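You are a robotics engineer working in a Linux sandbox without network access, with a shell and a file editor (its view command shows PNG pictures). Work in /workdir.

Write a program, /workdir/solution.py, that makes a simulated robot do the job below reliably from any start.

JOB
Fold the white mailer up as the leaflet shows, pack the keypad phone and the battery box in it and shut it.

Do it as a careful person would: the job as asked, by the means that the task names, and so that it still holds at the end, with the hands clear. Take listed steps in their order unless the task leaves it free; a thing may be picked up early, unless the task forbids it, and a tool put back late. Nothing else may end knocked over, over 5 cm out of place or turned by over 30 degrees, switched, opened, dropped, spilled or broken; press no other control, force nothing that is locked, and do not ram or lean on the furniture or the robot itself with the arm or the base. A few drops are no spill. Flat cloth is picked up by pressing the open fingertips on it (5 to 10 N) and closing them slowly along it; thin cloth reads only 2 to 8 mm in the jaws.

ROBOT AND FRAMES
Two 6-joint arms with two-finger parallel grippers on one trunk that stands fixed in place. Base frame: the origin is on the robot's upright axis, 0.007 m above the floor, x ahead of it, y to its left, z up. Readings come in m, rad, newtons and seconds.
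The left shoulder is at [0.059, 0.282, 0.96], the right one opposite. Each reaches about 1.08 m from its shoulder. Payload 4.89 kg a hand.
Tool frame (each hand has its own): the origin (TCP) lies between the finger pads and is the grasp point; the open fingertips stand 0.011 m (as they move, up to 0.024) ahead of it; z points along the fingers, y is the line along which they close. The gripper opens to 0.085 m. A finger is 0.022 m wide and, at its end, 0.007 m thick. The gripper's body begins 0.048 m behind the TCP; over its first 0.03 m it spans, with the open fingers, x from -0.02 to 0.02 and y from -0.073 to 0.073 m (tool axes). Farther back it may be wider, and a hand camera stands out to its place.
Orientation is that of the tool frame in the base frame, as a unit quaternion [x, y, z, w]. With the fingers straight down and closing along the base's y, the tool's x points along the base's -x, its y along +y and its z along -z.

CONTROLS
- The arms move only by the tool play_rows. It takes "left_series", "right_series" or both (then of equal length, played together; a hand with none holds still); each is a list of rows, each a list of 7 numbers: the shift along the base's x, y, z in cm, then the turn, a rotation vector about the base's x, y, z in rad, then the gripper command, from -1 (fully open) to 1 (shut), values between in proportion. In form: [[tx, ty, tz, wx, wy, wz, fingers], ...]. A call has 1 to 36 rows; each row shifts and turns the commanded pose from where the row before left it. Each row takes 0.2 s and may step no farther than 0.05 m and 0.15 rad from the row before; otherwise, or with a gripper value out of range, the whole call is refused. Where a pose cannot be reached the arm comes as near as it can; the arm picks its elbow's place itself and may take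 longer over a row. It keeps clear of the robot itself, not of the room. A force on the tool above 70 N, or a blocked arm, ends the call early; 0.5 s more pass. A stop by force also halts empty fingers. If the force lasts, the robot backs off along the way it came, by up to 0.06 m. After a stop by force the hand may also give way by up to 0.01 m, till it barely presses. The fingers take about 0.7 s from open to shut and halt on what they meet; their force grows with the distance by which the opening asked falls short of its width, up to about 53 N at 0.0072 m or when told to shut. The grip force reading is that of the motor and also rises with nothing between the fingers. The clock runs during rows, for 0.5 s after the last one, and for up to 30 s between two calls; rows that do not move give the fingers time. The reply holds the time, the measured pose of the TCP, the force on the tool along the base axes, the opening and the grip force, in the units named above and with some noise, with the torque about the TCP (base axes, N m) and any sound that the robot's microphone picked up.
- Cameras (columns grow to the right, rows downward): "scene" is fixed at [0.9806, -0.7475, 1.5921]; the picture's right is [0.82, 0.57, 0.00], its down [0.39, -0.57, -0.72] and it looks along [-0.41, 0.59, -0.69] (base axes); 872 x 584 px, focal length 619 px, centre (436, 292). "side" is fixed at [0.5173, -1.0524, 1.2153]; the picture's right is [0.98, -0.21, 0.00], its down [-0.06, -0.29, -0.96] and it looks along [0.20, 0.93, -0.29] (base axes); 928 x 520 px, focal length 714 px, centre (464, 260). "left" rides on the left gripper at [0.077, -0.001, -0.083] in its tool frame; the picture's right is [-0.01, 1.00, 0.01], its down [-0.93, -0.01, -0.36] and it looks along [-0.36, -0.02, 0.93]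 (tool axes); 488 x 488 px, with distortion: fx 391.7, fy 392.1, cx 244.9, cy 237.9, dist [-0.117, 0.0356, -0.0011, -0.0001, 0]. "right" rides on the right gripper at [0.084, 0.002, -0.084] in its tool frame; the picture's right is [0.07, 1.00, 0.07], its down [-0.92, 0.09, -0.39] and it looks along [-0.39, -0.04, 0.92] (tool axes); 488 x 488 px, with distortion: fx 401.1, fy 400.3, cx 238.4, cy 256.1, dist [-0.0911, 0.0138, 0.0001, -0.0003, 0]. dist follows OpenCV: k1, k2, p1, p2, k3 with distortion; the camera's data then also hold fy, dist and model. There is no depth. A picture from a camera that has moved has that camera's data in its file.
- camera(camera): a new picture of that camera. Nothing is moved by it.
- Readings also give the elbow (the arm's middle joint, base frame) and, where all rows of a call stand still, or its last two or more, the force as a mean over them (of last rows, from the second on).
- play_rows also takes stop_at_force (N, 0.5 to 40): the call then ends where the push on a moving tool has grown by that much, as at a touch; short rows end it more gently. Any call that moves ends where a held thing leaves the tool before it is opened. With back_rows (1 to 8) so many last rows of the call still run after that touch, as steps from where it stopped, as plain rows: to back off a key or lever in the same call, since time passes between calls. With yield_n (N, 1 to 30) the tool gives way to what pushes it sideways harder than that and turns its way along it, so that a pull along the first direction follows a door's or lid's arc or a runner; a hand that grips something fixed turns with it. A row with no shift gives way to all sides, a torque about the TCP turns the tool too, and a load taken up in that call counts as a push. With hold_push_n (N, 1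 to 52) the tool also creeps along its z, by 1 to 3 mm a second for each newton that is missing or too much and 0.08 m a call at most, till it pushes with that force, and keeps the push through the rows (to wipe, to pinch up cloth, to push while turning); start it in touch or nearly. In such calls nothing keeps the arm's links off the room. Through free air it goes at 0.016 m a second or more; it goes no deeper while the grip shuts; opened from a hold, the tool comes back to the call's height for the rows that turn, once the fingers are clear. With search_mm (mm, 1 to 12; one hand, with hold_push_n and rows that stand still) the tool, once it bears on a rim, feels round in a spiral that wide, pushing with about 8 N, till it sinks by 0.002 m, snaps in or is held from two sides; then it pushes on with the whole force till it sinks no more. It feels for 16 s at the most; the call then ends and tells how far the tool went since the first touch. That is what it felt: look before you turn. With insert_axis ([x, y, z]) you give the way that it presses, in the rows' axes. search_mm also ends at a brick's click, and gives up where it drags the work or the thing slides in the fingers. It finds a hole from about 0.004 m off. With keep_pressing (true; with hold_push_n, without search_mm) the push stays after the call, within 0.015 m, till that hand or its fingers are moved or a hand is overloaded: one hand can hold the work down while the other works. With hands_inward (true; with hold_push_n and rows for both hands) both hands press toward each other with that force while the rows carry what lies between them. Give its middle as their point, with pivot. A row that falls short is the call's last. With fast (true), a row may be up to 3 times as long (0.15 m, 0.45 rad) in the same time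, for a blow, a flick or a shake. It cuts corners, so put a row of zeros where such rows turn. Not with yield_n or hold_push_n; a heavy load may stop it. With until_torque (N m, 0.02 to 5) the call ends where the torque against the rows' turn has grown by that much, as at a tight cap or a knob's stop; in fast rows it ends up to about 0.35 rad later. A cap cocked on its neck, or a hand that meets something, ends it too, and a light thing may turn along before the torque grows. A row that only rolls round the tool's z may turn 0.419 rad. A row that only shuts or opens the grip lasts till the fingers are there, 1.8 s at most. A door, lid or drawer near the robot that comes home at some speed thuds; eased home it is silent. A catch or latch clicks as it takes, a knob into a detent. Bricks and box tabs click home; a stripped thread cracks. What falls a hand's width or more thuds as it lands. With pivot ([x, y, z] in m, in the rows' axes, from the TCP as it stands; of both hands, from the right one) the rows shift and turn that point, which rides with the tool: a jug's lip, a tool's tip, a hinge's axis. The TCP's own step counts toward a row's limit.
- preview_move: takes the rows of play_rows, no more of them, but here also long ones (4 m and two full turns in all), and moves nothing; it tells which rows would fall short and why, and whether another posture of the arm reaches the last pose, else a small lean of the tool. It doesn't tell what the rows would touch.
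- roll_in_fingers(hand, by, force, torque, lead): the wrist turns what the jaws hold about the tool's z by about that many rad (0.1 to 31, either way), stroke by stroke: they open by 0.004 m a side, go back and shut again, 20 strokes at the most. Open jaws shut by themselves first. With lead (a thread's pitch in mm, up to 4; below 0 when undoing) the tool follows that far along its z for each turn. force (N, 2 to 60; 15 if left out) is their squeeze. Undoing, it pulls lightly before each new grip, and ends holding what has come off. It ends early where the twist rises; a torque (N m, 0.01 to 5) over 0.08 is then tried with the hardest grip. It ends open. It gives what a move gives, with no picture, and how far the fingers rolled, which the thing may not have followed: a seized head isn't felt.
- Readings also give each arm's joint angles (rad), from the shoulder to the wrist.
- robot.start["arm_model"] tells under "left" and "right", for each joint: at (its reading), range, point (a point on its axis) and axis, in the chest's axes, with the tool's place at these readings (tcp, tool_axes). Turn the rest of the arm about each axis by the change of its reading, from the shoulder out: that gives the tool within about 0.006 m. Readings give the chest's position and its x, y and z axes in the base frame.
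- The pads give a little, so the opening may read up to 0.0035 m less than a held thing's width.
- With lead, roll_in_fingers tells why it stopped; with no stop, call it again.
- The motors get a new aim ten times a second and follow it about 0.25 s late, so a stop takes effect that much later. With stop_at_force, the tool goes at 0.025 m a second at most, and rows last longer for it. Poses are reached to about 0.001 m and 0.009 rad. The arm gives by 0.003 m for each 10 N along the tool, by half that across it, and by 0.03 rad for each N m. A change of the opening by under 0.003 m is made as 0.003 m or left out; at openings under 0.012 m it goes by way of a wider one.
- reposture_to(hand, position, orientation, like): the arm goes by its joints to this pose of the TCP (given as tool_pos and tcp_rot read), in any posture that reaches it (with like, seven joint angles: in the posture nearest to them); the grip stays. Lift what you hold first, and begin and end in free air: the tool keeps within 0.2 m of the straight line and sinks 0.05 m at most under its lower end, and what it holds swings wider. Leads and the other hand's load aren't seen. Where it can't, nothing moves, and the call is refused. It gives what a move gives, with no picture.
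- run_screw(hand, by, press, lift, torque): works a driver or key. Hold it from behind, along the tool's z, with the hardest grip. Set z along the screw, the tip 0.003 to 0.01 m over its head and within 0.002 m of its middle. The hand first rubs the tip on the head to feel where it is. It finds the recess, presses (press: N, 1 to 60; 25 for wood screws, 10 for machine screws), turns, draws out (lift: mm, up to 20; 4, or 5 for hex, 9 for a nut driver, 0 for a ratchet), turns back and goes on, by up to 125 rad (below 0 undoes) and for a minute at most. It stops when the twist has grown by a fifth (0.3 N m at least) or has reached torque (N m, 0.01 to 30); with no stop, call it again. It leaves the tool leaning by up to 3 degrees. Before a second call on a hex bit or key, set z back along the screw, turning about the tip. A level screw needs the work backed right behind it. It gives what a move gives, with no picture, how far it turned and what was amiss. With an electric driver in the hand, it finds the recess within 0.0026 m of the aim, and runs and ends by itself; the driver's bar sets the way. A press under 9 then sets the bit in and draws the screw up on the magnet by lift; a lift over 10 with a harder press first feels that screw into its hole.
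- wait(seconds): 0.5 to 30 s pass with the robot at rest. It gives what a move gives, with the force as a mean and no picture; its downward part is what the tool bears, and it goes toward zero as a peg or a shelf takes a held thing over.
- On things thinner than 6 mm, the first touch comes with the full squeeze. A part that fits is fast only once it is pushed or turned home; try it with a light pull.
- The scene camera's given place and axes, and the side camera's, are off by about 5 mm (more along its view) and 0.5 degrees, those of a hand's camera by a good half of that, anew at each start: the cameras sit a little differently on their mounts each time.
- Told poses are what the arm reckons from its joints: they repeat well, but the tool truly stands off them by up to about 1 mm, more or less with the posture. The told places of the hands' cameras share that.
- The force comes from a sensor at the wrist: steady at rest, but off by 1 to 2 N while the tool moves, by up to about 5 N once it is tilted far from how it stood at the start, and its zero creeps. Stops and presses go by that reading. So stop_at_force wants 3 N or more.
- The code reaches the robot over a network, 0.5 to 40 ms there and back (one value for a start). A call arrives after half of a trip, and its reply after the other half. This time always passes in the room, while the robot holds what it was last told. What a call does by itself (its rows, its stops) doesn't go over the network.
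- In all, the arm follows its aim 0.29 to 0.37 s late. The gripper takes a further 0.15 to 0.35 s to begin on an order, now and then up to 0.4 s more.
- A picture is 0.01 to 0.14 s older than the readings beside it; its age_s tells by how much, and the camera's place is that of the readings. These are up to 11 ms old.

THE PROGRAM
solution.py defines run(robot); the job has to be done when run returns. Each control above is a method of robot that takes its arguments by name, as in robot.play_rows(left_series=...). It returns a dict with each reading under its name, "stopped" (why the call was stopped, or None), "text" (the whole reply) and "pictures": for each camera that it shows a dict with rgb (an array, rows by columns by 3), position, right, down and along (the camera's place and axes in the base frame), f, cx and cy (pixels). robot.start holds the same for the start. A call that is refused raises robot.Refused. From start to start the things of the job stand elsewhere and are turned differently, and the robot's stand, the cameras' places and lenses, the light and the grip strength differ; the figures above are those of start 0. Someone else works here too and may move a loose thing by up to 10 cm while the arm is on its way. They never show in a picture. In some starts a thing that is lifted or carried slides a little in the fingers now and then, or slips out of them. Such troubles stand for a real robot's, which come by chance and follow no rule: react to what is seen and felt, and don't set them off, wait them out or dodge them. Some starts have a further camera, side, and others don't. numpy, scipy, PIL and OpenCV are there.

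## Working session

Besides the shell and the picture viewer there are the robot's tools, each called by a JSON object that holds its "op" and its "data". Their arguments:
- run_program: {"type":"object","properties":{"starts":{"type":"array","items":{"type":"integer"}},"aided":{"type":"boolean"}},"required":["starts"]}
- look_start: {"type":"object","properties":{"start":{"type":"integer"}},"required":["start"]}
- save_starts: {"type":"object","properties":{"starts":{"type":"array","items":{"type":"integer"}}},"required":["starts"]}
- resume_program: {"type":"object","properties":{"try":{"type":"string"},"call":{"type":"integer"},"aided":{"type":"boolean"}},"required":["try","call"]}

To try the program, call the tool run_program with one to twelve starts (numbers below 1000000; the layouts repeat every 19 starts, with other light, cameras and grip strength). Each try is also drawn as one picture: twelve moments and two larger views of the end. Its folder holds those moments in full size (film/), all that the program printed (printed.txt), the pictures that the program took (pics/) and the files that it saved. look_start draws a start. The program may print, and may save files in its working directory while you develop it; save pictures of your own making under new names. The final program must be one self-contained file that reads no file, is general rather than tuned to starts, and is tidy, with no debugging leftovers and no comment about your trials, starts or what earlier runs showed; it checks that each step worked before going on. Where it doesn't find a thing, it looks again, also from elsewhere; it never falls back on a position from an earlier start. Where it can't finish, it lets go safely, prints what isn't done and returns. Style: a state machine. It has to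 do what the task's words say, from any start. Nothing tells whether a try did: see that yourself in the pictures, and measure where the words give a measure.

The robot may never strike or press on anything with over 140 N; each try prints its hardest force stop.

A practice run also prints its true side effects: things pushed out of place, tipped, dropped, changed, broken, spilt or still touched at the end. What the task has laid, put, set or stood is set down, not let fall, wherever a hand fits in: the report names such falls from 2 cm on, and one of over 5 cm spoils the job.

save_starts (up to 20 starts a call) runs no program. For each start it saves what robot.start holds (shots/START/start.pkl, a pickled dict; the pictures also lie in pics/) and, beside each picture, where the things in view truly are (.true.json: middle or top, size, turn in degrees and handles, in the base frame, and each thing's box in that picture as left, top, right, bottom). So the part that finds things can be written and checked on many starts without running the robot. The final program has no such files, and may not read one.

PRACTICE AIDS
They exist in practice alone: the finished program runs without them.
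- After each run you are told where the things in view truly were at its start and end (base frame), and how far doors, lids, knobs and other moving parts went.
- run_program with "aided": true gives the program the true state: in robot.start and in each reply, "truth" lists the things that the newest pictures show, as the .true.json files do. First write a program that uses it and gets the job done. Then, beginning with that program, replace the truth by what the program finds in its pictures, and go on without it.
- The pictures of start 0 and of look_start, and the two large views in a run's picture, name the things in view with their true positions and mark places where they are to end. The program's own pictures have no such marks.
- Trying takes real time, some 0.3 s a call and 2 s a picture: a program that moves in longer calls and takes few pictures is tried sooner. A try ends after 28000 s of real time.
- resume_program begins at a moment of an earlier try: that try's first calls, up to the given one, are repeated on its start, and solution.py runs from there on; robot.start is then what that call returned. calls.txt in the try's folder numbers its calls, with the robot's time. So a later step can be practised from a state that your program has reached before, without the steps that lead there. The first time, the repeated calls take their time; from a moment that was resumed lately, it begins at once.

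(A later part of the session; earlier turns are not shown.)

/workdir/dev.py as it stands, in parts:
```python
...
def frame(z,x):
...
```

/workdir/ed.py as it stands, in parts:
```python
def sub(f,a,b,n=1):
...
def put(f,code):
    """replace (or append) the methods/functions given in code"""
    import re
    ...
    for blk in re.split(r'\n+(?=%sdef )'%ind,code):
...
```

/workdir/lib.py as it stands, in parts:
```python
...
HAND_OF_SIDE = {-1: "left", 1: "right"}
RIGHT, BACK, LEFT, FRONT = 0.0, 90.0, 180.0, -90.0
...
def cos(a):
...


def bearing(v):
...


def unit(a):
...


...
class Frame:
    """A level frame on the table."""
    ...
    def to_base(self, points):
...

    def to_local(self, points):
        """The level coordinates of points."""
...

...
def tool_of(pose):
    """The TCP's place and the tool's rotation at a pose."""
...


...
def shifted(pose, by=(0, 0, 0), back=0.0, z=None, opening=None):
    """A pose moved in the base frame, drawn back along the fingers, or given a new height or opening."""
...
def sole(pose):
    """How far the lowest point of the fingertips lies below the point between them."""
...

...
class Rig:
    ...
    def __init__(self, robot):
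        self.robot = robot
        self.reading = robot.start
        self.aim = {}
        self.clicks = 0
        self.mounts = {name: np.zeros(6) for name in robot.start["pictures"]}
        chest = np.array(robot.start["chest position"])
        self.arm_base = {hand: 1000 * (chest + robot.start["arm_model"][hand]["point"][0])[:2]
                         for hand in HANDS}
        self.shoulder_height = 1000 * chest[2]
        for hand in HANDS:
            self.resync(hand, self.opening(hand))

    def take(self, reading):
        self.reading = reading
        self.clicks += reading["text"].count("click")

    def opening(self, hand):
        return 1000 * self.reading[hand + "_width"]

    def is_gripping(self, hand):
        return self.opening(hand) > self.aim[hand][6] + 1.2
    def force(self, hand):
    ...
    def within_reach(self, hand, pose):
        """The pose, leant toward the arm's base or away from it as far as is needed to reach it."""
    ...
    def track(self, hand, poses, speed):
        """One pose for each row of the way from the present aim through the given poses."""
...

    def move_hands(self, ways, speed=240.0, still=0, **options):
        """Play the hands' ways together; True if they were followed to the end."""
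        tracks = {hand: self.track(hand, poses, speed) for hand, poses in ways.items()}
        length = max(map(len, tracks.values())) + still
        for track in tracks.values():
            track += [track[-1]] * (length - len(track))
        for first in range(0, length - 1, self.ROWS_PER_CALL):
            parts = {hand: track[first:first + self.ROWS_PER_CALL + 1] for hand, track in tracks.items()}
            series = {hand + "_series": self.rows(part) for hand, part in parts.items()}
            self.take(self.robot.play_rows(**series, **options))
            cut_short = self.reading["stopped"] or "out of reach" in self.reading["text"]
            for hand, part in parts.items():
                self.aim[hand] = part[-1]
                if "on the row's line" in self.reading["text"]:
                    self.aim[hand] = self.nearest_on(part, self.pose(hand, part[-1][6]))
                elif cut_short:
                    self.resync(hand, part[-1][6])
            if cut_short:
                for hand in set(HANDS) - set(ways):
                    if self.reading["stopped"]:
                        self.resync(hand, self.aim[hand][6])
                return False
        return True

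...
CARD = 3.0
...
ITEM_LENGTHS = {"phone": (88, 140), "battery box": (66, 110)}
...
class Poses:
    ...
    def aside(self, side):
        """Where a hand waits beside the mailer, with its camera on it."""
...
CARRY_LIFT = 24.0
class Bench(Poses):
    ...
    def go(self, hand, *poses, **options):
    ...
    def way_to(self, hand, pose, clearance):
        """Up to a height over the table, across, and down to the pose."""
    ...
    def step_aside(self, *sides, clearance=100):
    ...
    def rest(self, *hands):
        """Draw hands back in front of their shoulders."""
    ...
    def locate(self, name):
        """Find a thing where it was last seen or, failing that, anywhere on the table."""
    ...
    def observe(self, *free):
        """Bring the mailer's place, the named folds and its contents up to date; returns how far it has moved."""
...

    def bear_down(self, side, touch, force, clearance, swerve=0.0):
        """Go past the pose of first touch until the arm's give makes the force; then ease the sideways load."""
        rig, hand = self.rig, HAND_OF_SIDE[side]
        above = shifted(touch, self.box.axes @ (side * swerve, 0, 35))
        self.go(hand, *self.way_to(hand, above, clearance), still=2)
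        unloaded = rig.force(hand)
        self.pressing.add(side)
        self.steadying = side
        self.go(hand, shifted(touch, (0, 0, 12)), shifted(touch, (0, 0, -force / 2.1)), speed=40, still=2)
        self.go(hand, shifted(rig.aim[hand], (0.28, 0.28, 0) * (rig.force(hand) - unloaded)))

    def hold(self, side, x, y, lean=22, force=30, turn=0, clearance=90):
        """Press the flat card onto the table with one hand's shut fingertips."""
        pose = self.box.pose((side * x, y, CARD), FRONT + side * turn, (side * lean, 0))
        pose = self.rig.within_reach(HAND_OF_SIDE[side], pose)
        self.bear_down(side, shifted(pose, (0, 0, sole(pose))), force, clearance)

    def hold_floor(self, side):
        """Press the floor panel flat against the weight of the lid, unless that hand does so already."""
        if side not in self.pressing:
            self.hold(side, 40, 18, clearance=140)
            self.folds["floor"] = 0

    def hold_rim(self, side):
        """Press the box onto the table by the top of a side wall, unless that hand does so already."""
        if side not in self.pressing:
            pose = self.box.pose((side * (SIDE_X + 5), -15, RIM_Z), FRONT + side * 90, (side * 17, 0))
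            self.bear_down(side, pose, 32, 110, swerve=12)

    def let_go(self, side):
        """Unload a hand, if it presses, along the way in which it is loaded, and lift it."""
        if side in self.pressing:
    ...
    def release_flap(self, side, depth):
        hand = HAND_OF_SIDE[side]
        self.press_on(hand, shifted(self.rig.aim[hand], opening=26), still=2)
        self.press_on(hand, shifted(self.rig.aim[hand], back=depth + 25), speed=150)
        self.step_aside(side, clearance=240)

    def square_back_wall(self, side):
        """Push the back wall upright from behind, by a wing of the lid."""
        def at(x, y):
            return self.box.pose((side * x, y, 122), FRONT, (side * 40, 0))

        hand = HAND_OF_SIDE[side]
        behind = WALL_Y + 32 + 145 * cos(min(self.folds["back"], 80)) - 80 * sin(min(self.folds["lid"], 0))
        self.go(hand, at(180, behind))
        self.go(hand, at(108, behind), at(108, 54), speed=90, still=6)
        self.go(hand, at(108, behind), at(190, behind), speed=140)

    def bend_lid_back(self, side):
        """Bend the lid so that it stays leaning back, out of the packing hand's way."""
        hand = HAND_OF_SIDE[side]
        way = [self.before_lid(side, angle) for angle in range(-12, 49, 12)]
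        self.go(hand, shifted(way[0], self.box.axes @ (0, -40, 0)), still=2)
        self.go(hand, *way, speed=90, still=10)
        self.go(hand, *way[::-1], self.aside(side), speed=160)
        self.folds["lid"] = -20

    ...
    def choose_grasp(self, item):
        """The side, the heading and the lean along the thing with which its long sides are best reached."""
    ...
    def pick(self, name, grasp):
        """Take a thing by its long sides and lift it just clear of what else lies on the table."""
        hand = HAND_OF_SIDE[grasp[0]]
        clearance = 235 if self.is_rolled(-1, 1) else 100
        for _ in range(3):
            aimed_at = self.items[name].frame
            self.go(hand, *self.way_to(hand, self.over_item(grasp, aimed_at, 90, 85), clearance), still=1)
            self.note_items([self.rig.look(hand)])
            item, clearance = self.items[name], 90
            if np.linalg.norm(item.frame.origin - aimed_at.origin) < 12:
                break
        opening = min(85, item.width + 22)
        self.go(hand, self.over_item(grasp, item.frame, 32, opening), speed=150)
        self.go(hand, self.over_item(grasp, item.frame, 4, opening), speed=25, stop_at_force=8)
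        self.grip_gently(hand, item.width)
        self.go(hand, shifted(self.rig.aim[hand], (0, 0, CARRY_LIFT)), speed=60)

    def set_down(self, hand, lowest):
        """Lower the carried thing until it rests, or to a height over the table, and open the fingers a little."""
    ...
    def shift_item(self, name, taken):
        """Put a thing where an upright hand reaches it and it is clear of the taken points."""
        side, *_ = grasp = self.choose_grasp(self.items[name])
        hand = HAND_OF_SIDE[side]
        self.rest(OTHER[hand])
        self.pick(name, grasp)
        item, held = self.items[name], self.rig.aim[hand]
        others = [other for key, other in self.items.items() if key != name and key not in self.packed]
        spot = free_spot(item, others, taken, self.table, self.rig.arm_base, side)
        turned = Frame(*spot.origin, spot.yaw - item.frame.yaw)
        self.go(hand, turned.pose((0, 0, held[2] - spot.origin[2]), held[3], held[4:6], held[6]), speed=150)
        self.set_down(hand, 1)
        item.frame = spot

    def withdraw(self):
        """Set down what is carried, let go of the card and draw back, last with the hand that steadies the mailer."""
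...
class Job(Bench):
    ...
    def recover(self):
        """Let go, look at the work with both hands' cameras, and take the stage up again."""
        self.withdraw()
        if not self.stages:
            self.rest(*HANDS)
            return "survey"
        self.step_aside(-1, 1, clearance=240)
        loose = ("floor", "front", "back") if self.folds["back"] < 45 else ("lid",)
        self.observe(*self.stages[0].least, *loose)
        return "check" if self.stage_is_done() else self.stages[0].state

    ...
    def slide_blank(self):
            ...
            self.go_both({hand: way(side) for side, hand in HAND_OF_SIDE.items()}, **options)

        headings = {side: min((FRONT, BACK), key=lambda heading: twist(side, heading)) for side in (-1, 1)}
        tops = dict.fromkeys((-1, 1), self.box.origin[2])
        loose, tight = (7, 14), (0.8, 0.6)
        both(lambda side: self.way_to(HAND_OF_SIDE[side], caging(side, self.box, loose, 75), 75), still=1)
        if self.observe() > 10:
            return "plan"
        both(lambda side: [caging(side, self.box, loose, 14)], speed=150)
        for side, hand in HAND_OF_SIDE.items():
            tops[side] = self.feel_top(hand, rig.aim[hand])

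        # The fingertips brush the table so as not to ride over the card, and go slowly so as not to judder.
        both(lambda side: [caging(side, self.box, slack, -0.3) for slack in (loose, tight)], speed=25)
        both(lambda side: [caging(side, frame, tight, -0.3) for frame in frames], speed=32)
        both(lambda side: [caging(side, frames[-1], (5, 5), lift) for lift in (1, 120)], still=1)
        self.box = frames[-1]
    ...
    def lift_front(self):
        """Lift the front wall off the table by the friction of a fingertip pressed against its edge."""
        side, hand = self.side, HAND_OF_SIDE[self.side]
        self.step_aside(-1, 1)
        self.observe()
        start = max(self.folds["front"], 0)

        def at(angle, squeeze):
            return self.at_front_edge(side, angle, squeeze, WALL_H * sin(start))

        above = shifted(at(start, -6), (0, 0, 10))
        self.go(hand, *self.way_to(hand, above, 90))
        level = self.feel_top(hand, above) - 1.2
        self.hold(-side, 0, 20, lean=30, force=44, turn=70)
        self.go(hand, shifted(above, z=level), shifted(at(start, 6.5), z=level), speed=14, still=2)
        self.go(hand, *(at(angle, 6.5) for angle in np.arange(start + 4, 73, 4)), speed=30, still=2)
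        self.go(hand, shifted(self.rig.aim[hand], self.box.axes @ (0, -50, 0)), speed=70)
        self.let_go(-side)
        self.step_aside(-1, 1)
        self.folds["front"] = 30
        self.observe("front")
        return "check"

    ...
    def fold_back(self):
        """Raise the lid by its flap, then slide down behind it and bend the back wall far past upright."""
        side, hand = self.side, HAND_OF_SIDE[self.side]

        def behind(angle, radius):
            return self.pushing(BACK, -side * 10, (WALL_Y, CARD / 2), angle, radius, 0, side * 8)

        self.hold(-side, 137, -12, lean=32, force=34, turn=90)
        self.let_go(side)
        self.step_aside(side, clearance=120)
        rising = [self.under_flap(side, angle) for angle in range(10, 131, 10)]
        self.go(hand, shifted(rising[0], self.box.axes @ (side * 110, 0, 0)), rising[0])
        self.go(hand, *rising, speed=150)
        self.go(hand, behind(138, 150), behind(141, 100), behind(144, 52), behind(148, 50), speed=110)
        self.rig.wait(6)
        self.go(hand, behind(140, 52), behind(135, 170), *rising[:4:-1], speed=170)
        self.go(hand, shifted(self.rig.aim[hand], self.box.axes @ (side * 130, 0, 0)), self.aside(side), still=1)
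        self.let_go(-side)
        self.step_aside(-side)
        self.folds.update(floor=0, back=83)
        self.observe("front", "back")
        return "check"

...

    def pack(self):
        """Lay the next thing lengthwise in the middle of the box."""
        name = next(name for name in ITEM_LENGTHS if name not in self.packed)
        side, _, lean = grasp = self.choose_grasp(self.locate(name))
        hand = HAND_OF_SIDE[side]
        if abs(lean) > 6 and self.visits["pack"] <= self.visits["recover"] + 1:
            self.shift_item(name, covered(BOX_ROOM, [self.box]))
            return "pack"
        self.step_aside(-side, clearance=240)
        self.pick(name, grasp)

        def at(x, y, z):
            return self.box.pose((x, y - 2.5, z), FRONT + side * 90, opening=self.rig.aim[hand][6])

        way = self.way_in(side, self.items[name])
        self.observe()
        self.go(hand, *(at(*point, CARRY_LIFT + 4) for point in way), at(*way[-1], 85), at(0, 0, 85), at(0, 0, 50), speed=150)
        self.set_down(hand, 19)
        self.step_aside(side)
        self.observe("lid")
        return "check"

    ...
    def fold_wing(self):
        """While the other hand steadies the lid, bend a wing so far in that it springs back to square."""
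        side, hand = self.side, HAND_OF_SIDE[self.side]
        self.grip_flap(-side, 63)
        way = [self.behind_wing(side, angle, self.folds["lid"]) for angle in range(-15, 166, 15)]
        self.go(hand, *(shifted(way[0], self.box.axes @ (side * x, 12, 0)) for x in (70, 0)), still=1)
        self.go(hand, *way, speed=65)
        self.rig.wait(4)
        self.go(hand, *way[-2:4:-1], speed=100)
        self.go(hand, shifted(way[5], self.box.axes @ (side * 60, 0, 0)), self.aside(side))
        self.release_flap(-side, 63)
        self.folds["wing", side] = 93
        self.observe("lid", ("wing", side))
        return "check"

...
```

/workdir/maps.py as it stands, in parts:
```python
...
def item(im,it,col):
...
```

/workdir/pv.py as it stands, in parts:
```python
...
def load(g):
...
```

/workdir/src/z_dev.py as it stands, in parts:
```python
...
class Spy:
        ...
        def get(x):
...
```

View /workdir/v/o.png

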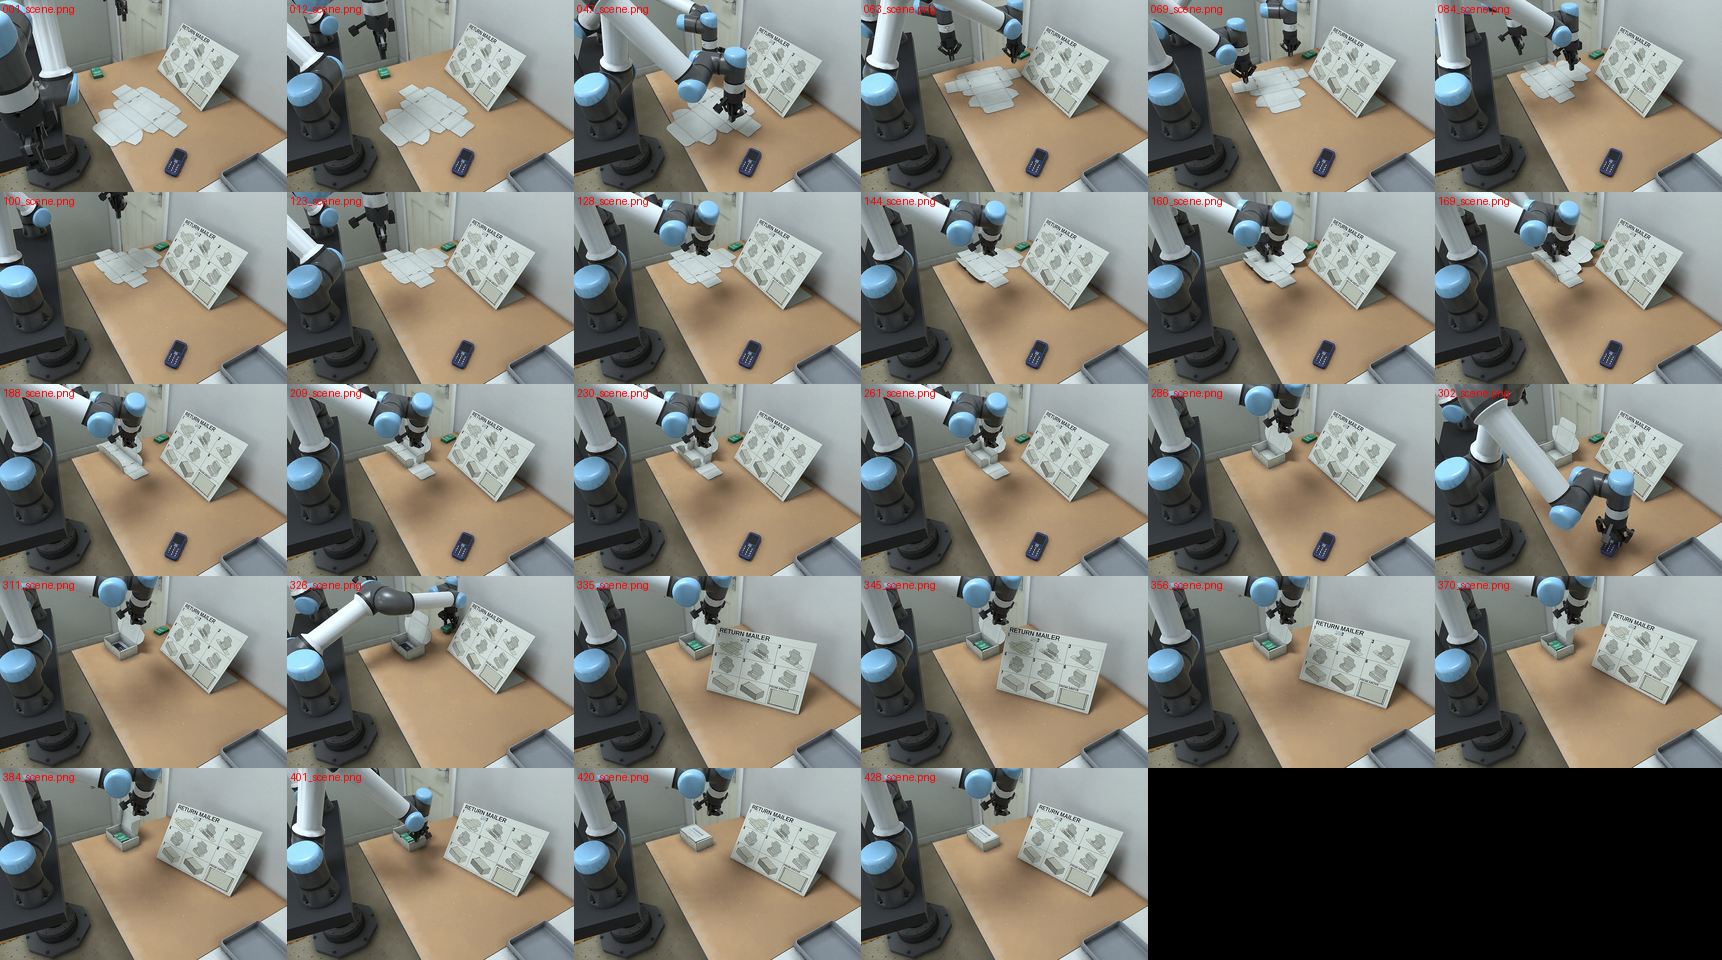

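```bash
cd /workdir
cat > /tmp/e.py <<'E'
from ed import *
sub('a','''        self.clicks = 0
        self.mounts''','''        self.clicks = 0
        self.top_speed = 140.0
        self.mounts''')
sub('a',"def move_hands(self, ways, speed=240.0, still=0, **options):","def move_hands(self, ways, speed=np.inf, still=0, **options):")
sub('a',"self.track(hand, poses, speed) for hand","self.track(hand, poses, min(speed, self.top_speed)) for hand")
put('a','''
    def take(self, reading):
        """Note a reply; once a hand has bumped into something, both go more slowly."""
        self.reading = reading
        self.clicks += reading["text"].count("click")
        if "passed its limit" in str(reading["stopped"]):
            self.top_speed = 70.0
''')
sub('h',"self.go(hand, *rising, speed=150)","self.go(hand, *rising)")
sub('h',"*rising[:4:-1], speed=170)","*rising[:4:-1])")
sub('h',"loose, 14)], speed=150)","loose, 14)])")
sub('g',"back=depth + 25), speed=150)","back=depth + 25))")
sub('g',"at(190, behind), speed=140)","at(190, behind))")
sub('g',"self.aside(side), speed=160)","self.aside(side))")
sub('g',"32, opening), speed=150)","32, opening))")
sub('g',"held[4:6], held[6]), speed=150)","held[4:6], held[6]))")
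put('g','''
    def bear_down(self, side, touch, force, clearance, swerve=0.0):
        """Go past the pose of first touch until the arm's give makes the force; then trim it and ease the sideways load."""
        rig, hand = self.rig, HAND_OF_SIDE[side]
        above = shifted(touch, self.box.axes @ (side * swerve, 0, 35))
        self.go(hand, *self.way_to(hand, above, clearance), still=2)
        wanted = rig.force(hand) + (0, 0, force)
        self.pressing.add(side)
        self.steadying = side
        self.go(hand, shifted(touch, (0, 0, 12)), shifted(touch, (0, 0, -force / 2.3)), speed=40, still=2)
        self.go(hand, shifted(rig.aim[hand], np.clip((0.28, 0.28, 0.4) * (rig.force(hand) - wanted), -6, 6)))

    def hold(self, side, x, y, lean=22, force=33, turn=0, clearance=90):
        """Press the flat card onto the table with one hand's shut fingertips."""
        pose = self.box.pose((side * x, y, CARD), FRONT + side * turn, (side * lean, 0))
        pose = self.rig.within_reach(HAND_OF_SIDE[side], pose)
        self.bear_down(side, shifted(pose, (0, 0, sole(pose))), force, clearance)

    def hold_floor(self, side):
        """Press the floor panel flat against the weight of the lid, unless that hand does so already."""
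        if side not in self.pressing:
            self.hold(side, 40, 18, force=38, clearance=140)
            self.folds["floor"] = 0

    def way_in(self, side, item):
        """The points, in the mailer's frame, by which a side's hand brings a thing round the lid to the box."""
        x, y = self.box.to_local(item.frame.origin)
        if y > 0:
            return [(side * 200, min(y, 280)), (side * 200, 0)]
        return [min(np.hypot(x, y), 190) * unit(bearing((x, y)))]
''')
sub('h',"lean=30, force=44, turn=70","lean=30, force=48, turn=70")
sub('h',"lean=32, force=34, turn=90","lean=32, force=37, turn=90")
sub('g',"self.bear_down(side, pose, 32, 110, swerve=12)","self.bear_down(side, pose, 33, 110, swerve=12)")
sub('g',"""        self.set_down(hand, 1)
        item.frame = spot
""","""        self.set_down(hand, 1)
        self.rest(hand)
        item.frame = spot
""")
put('h','''
    def pack(self):
        """Lay the next thing lengthwise in the middle of the box."""
        name = next(name for name in ITEM_LENGTHS if name not in self.packed)
        side, heading, lean = grasp = self.choose_grasp(self.locate(name))
        hand = HAND_OF_SIDE[side]
        self.step_aside(-side, clearance=240)
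        self.pick(name, grasp)

        def at(x, y, z):
            return self.box.pose((x, y - 2.5, z), FRONT + side * 90, (side * lean * cos(heading), 0), self.rig.aim[hand][6])

        way = self.way_in(side, self.items[name])
        self.observe()
        self.go(hand, *(at(*point, CARRY_LIFT + 5) for point in way), at(*way[-1], 85), at(0, 0, 85), at(0, 0, 50))
        self.set_down(hand, 19)
        self.step_aside(side)
        self.observe("lid")
        return "check"
''')
sub('h',"""        self.step_aside(-1, 1, clearance=240)
        loose""","""        for side in sorted((-1, 1), key=lambda side: -self.rig.aim[HAND_OF_SIDE[side]][2]):
            self.step_aside(side, clearance=240)
        loose""")
sub('z',"""        extra=[""","""        t=s.T.get('leaflet')
        if t:
            lf=Frame(*(1000*np.array(t['centre'][:2])),1000*t['foot_top_z'][0],t['yaw']); k=f"LEAF({f3(lf.origin[:2],0)} {lf.yaw:.0f})"
            if s.shown.get('leaf')!=k: print('>',k,s.n)
            s.shown['leaf']=k; g=lf.to_base([(x,-96+193*u,265*u) for x in range(-210,211,15) for u in np.linspace(0,1,20)])
            for h in hands:
                p=rig.pose(h); R=tool_of(p)[1]
                d=min(np.linalg.norm(g-p[:3]-R.apply(q[:3]),axis=1).min()-q[3] for q in((0,0,0,12),(0,0,-85,60),(80,0,-125,28),(0,0,-150,45),(0,0,-210,42),(0,0,-266,55)))
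                if d<110: out+=f' near{d:.0f}'
        extra=[""")
E
python3 /tmp/e.py; cat src/c_vision.py | sed -n '/^def fit_mailer/,$p'; cat pv.py
```

```text
def fit_mailer(views, frame, folds, free=(), reaches=(8, 4, 2, 2), height=False, mounts=(), doubtful=()):
    """Fit the mailer's place, the free folds and the given camera mounts to the rims in the views.

    Returns the frame, the folds and the share of the rim in sight that the pictures bear out.
    """
    def unpack(values):
        for k, mount in enumerate(mounts):
            mount[:] = values[4 + len(free) + 6 * k:][:6]
        return Frame(*values[:4]), {**folds, **dict(zip(free, values[4:]))}

    def misfit(values, matches):
        state = unpack(values)
        return np.concatenate([((view.project(rim_seen_from(view.eye, *state)[0][index]) - pixels) * inward).sum(1)
                               for view, (index, pixels, inward, _) in zip(views, matches)])

    values = np.r_[frame.origin, frame.yaw, [folds[name] for name in free], np.ravel(mounts)]
    prior = np.r_[values[:4 + len(free)], np.zeros(6 * len(mounts))]
    doubt = np.r_[20, 20, 30 if height else 1e-3, 10, [15] * len(free), np.tile(MOUNT_DOUBT, len(mounts))]
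    for reach in reaches:
        matches = [match_rim(view, *unpack(values), reach, doubtful) for view in views]
        errors = misfit(values, matches)
        slopes = np.stack([misfit(values + 0.01 * step, matches) - errors for step in np.eye(len(values))], 1) / 0.01
        change = np.zeros(len(values))
        for tolerance in np.geomspace(reach, 0.6, 8):
            weights = 0.5 / (1 + ((errors + slopes @ change) / tolerance) ** 2) ** 2
            change = -np.linalg.solve((slopes.T * weights) @ slopes + np.diag(doubt ** -2.0),
                                      (slopes.T * weights) @ errors + (values - prior) / doubt ** 2)
        values = values + change
    support = np.sum(np.abs(misfit(values, matches)) < 1.2) / max(60, sum(match[3] for match in matches))
    return *unpack(values), support


def find_blank(view, heights):
    """The flat blank's frame in one view, and the share of its rim that is borne out."""
    guess = max((search_blank(view, z) for z in heights), key=lambda found: found[0])[1]
    frame, _, support = fit_mailer([view], guess, {}, reaches=(16, 10, 6, 3, 3), height=True)
    return frame, support


def rim_vote(view, votes, points, tangents):
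    """A view's vote on each rim point."""
    pixels = view.project(points)
    along = np.moveaxis(view.project(points + tangents) - pixels, -1, 0)
    sectors = np.round((bearing(along) - 90) / EDGE_SECTOR).astype(int) % len(votes)
    shown = view.shows(pixels)
    columns, rows = np.moveaxis(np.round(pixels).astype(int), -1, 0) * shown
    return votes[sectors, rows, columns] * shown


def poll(ballots, frame, folds, doubtful=()):
    """All votes that the views, each with its edge votes, cast on a state of the mailer."""
    cast = []
    for view, votes in ballots.items():
        used = in_sight(view.eye, frame, folds, doubtful)
        cast.append(rim_vote(view, votes, *(part[used] for part in rim_seen_from(view.eye, frame, folds))))
    return np.concatenate(cast)


def scan_folds(ballots, frame, folds, free):
    """Try the free folds through their whole range, parents first, and keep the angles with most votes."""
    folds = dict(folds)
    for k, name in enumerate(free):
        def merit(angle):
            return poll(ballots, frame, {**folds, name: angle}, free[k + 1:]).sum() - 0.04 * abs(angle - folds[name])

        ranges = {"floor": (-45, 1, 1), "back": (-4, 100, 1), "lid": (-40, 92, 1)}
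        folds[name] = max(np.arange(*ranges.get(name, (-20, 115, 2)), dtype=float), key=merit)
    return folds


def search_place(views, frame, folds, doubtful):
    """The place within a hand's length of the frame for which the sure panels get most votes."""
    steps = np.arange(-130, 131, 10)
    shifts = np.stack(np.meshgrid(steps, steps, 0), -1).reshape(-1, 1, 3)
    frames = [Frame(*frame.origin, frame.yaw + turn) for turn in range(-40, 41, 4)]
    total = np.zeros((len(frames), len(shifts)))
    for view in views:
        votes = view.edge_votes(frame.origin, 6)
        for tally, turned in zip(total, frames):
            used = np.flatnonzero(in_sight(view.eye, turned, folds, doubtful))[::2]
            points, tangents = rim_seen_from(view.eye, turned, folds)
            tally += rim_vote(view, votes, points[used] + shifts, tangents[used]).sum(1)
    turn, shift = np.unravel_index(total.argmax(), total.shape)
    return Frame(*(frame.origin + shifts[shift, 0]), frames[turn].yaw)


def follow_mailer(views, frame, folds, free):
    """Find the mailer, where it was or nearby, and its free folds; also gives how well the pictures agree."""
    ballots = {view: view.edge_votes(frame.origin, 1.5) for view in views}
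    free = [name for name in PANELS if name in free]

    def settle(guess):
        guess = fit_mailer(views, guess, folds, reaches=(10, 5, 2), doubtful=free)[0]
        place, angles, _ = fit_mailer(views, guess, scan_folds(ballots, guess, folds, free), free, reaches=(4, 2, 2))
        votes = poll(ballots, place, angles)
        return place, angles, np.sum(votes > 0) / max(80, np.sum(votes != 0))

    found = settle(frame)
    if found[2] < 0.7:
        found = max(found, settle(search_place(views, frame, folds, free)), key=lambda result: result[2])
    return found
"""helpers for saved looks"""
from lib import *
import pickle,glob,sys
from PIL import Image
np.set_printoptions(suppress=True,precision=1,linewidth=200)
TN={'front':'front wall','back':'back wall','lid':'lid','flap':'tuck flap'}
for s,n in((-1,'left'),(1,'right')):
    for k,v in(('front ear','front ear'),('back ear','back ear'),('outer','outer wall'),('top','wall top'),('inner','inner wall'),('wing','lid wing')): TN[k,s]=n+' '+v
def groups(run):
    out=[];last=-9
    for f in sorted(glob.glob(f'/workdir/runs/{run}/v[0-9]*.pk')):
        n=int(f.split('/v')[-1][:3])
        if n!=last+1: out.append([])
        out[-1].append(f); last=n
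    return out
def load(g):
    D=[pickle.load(open(f,'rb')) for f in g]; d=D[-1]; T=d['truth']
    views=[View(x['camera'],x['picture'],x['mount']) for x in D]
    m=T['white mailer']; fr=Frame(*(1000*np.array(m['centre'][:2])),d['box'][2],m['yaw'])
    folds={k:T.get('white mailer '+v,{'now':0})['now'] for k,v in TN.items()}; folds['floor']=0
    return views,fr,folds,d
def overlay(v,fr,folds,col=(255,0,0),im=None):
    im=np.uint8(v.rgb).copy() if im is None else im; P=rim_seen_from(v.eye,fr,folds)[0]; px=v.project(P)
    for p in np.int32(np.round(px[v.shows(px)&in_sight(v.eye,fr,folds)])): im[p[1],p[0]]=col
    return im
def crop(v,fr,im,half=110,size=488):
    c=np.int32(v.project(fr.to_base((0,30,60)))); im=np.pad(im,((300,300),(300,300),(0,0)))
    return cv2.resize(im[c[1]+300-half:c[1]+300+half,c[0]+300-half:c[0]+300+half],(size,size))
def sheet(ims,cols,size=400):
    ims=[cv2.resize(i,(size,size),interpolation=cv2.INTER_AREA) for i in ims]; ims+=[ims[0]*0]*(-len(ims)%cols)
    Image.fromarray(np.vstack([np.hstack(ims[k:k+cols]) for k in range(0,len(ims),cols)])).save('/workdir/v/o.png')
```

```bash
cd /workdir && ls && wc -l src/*.py
```

```text
__pycache__
arms.py
build.py
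dev.py
ed.py
exp.py
geo.py
lay.pkl
lay.py
lg
lib.py
ln
maps.py
mk_lay.py
mont.py
pics
pv.py
runs
shots
sm
solution.py
src
src_edge
src_v4
st.py
start0
t1.py
t2.py
t_.py
t_arms.py
t_blank.py
t_items.py
t_plan.py
t_scan.py
t_table.py
v
vis.py
  247 src/a_core.py
  125 src/b_model.py
  243 src/c_vision.py
  124 src/d_table.py
  145 src/e_plan.py
  120 src/f_poses.py
  316 src/g_bench.py
  437 src/h_steps.py
  121 src/z_dev.py
 1878 total
```

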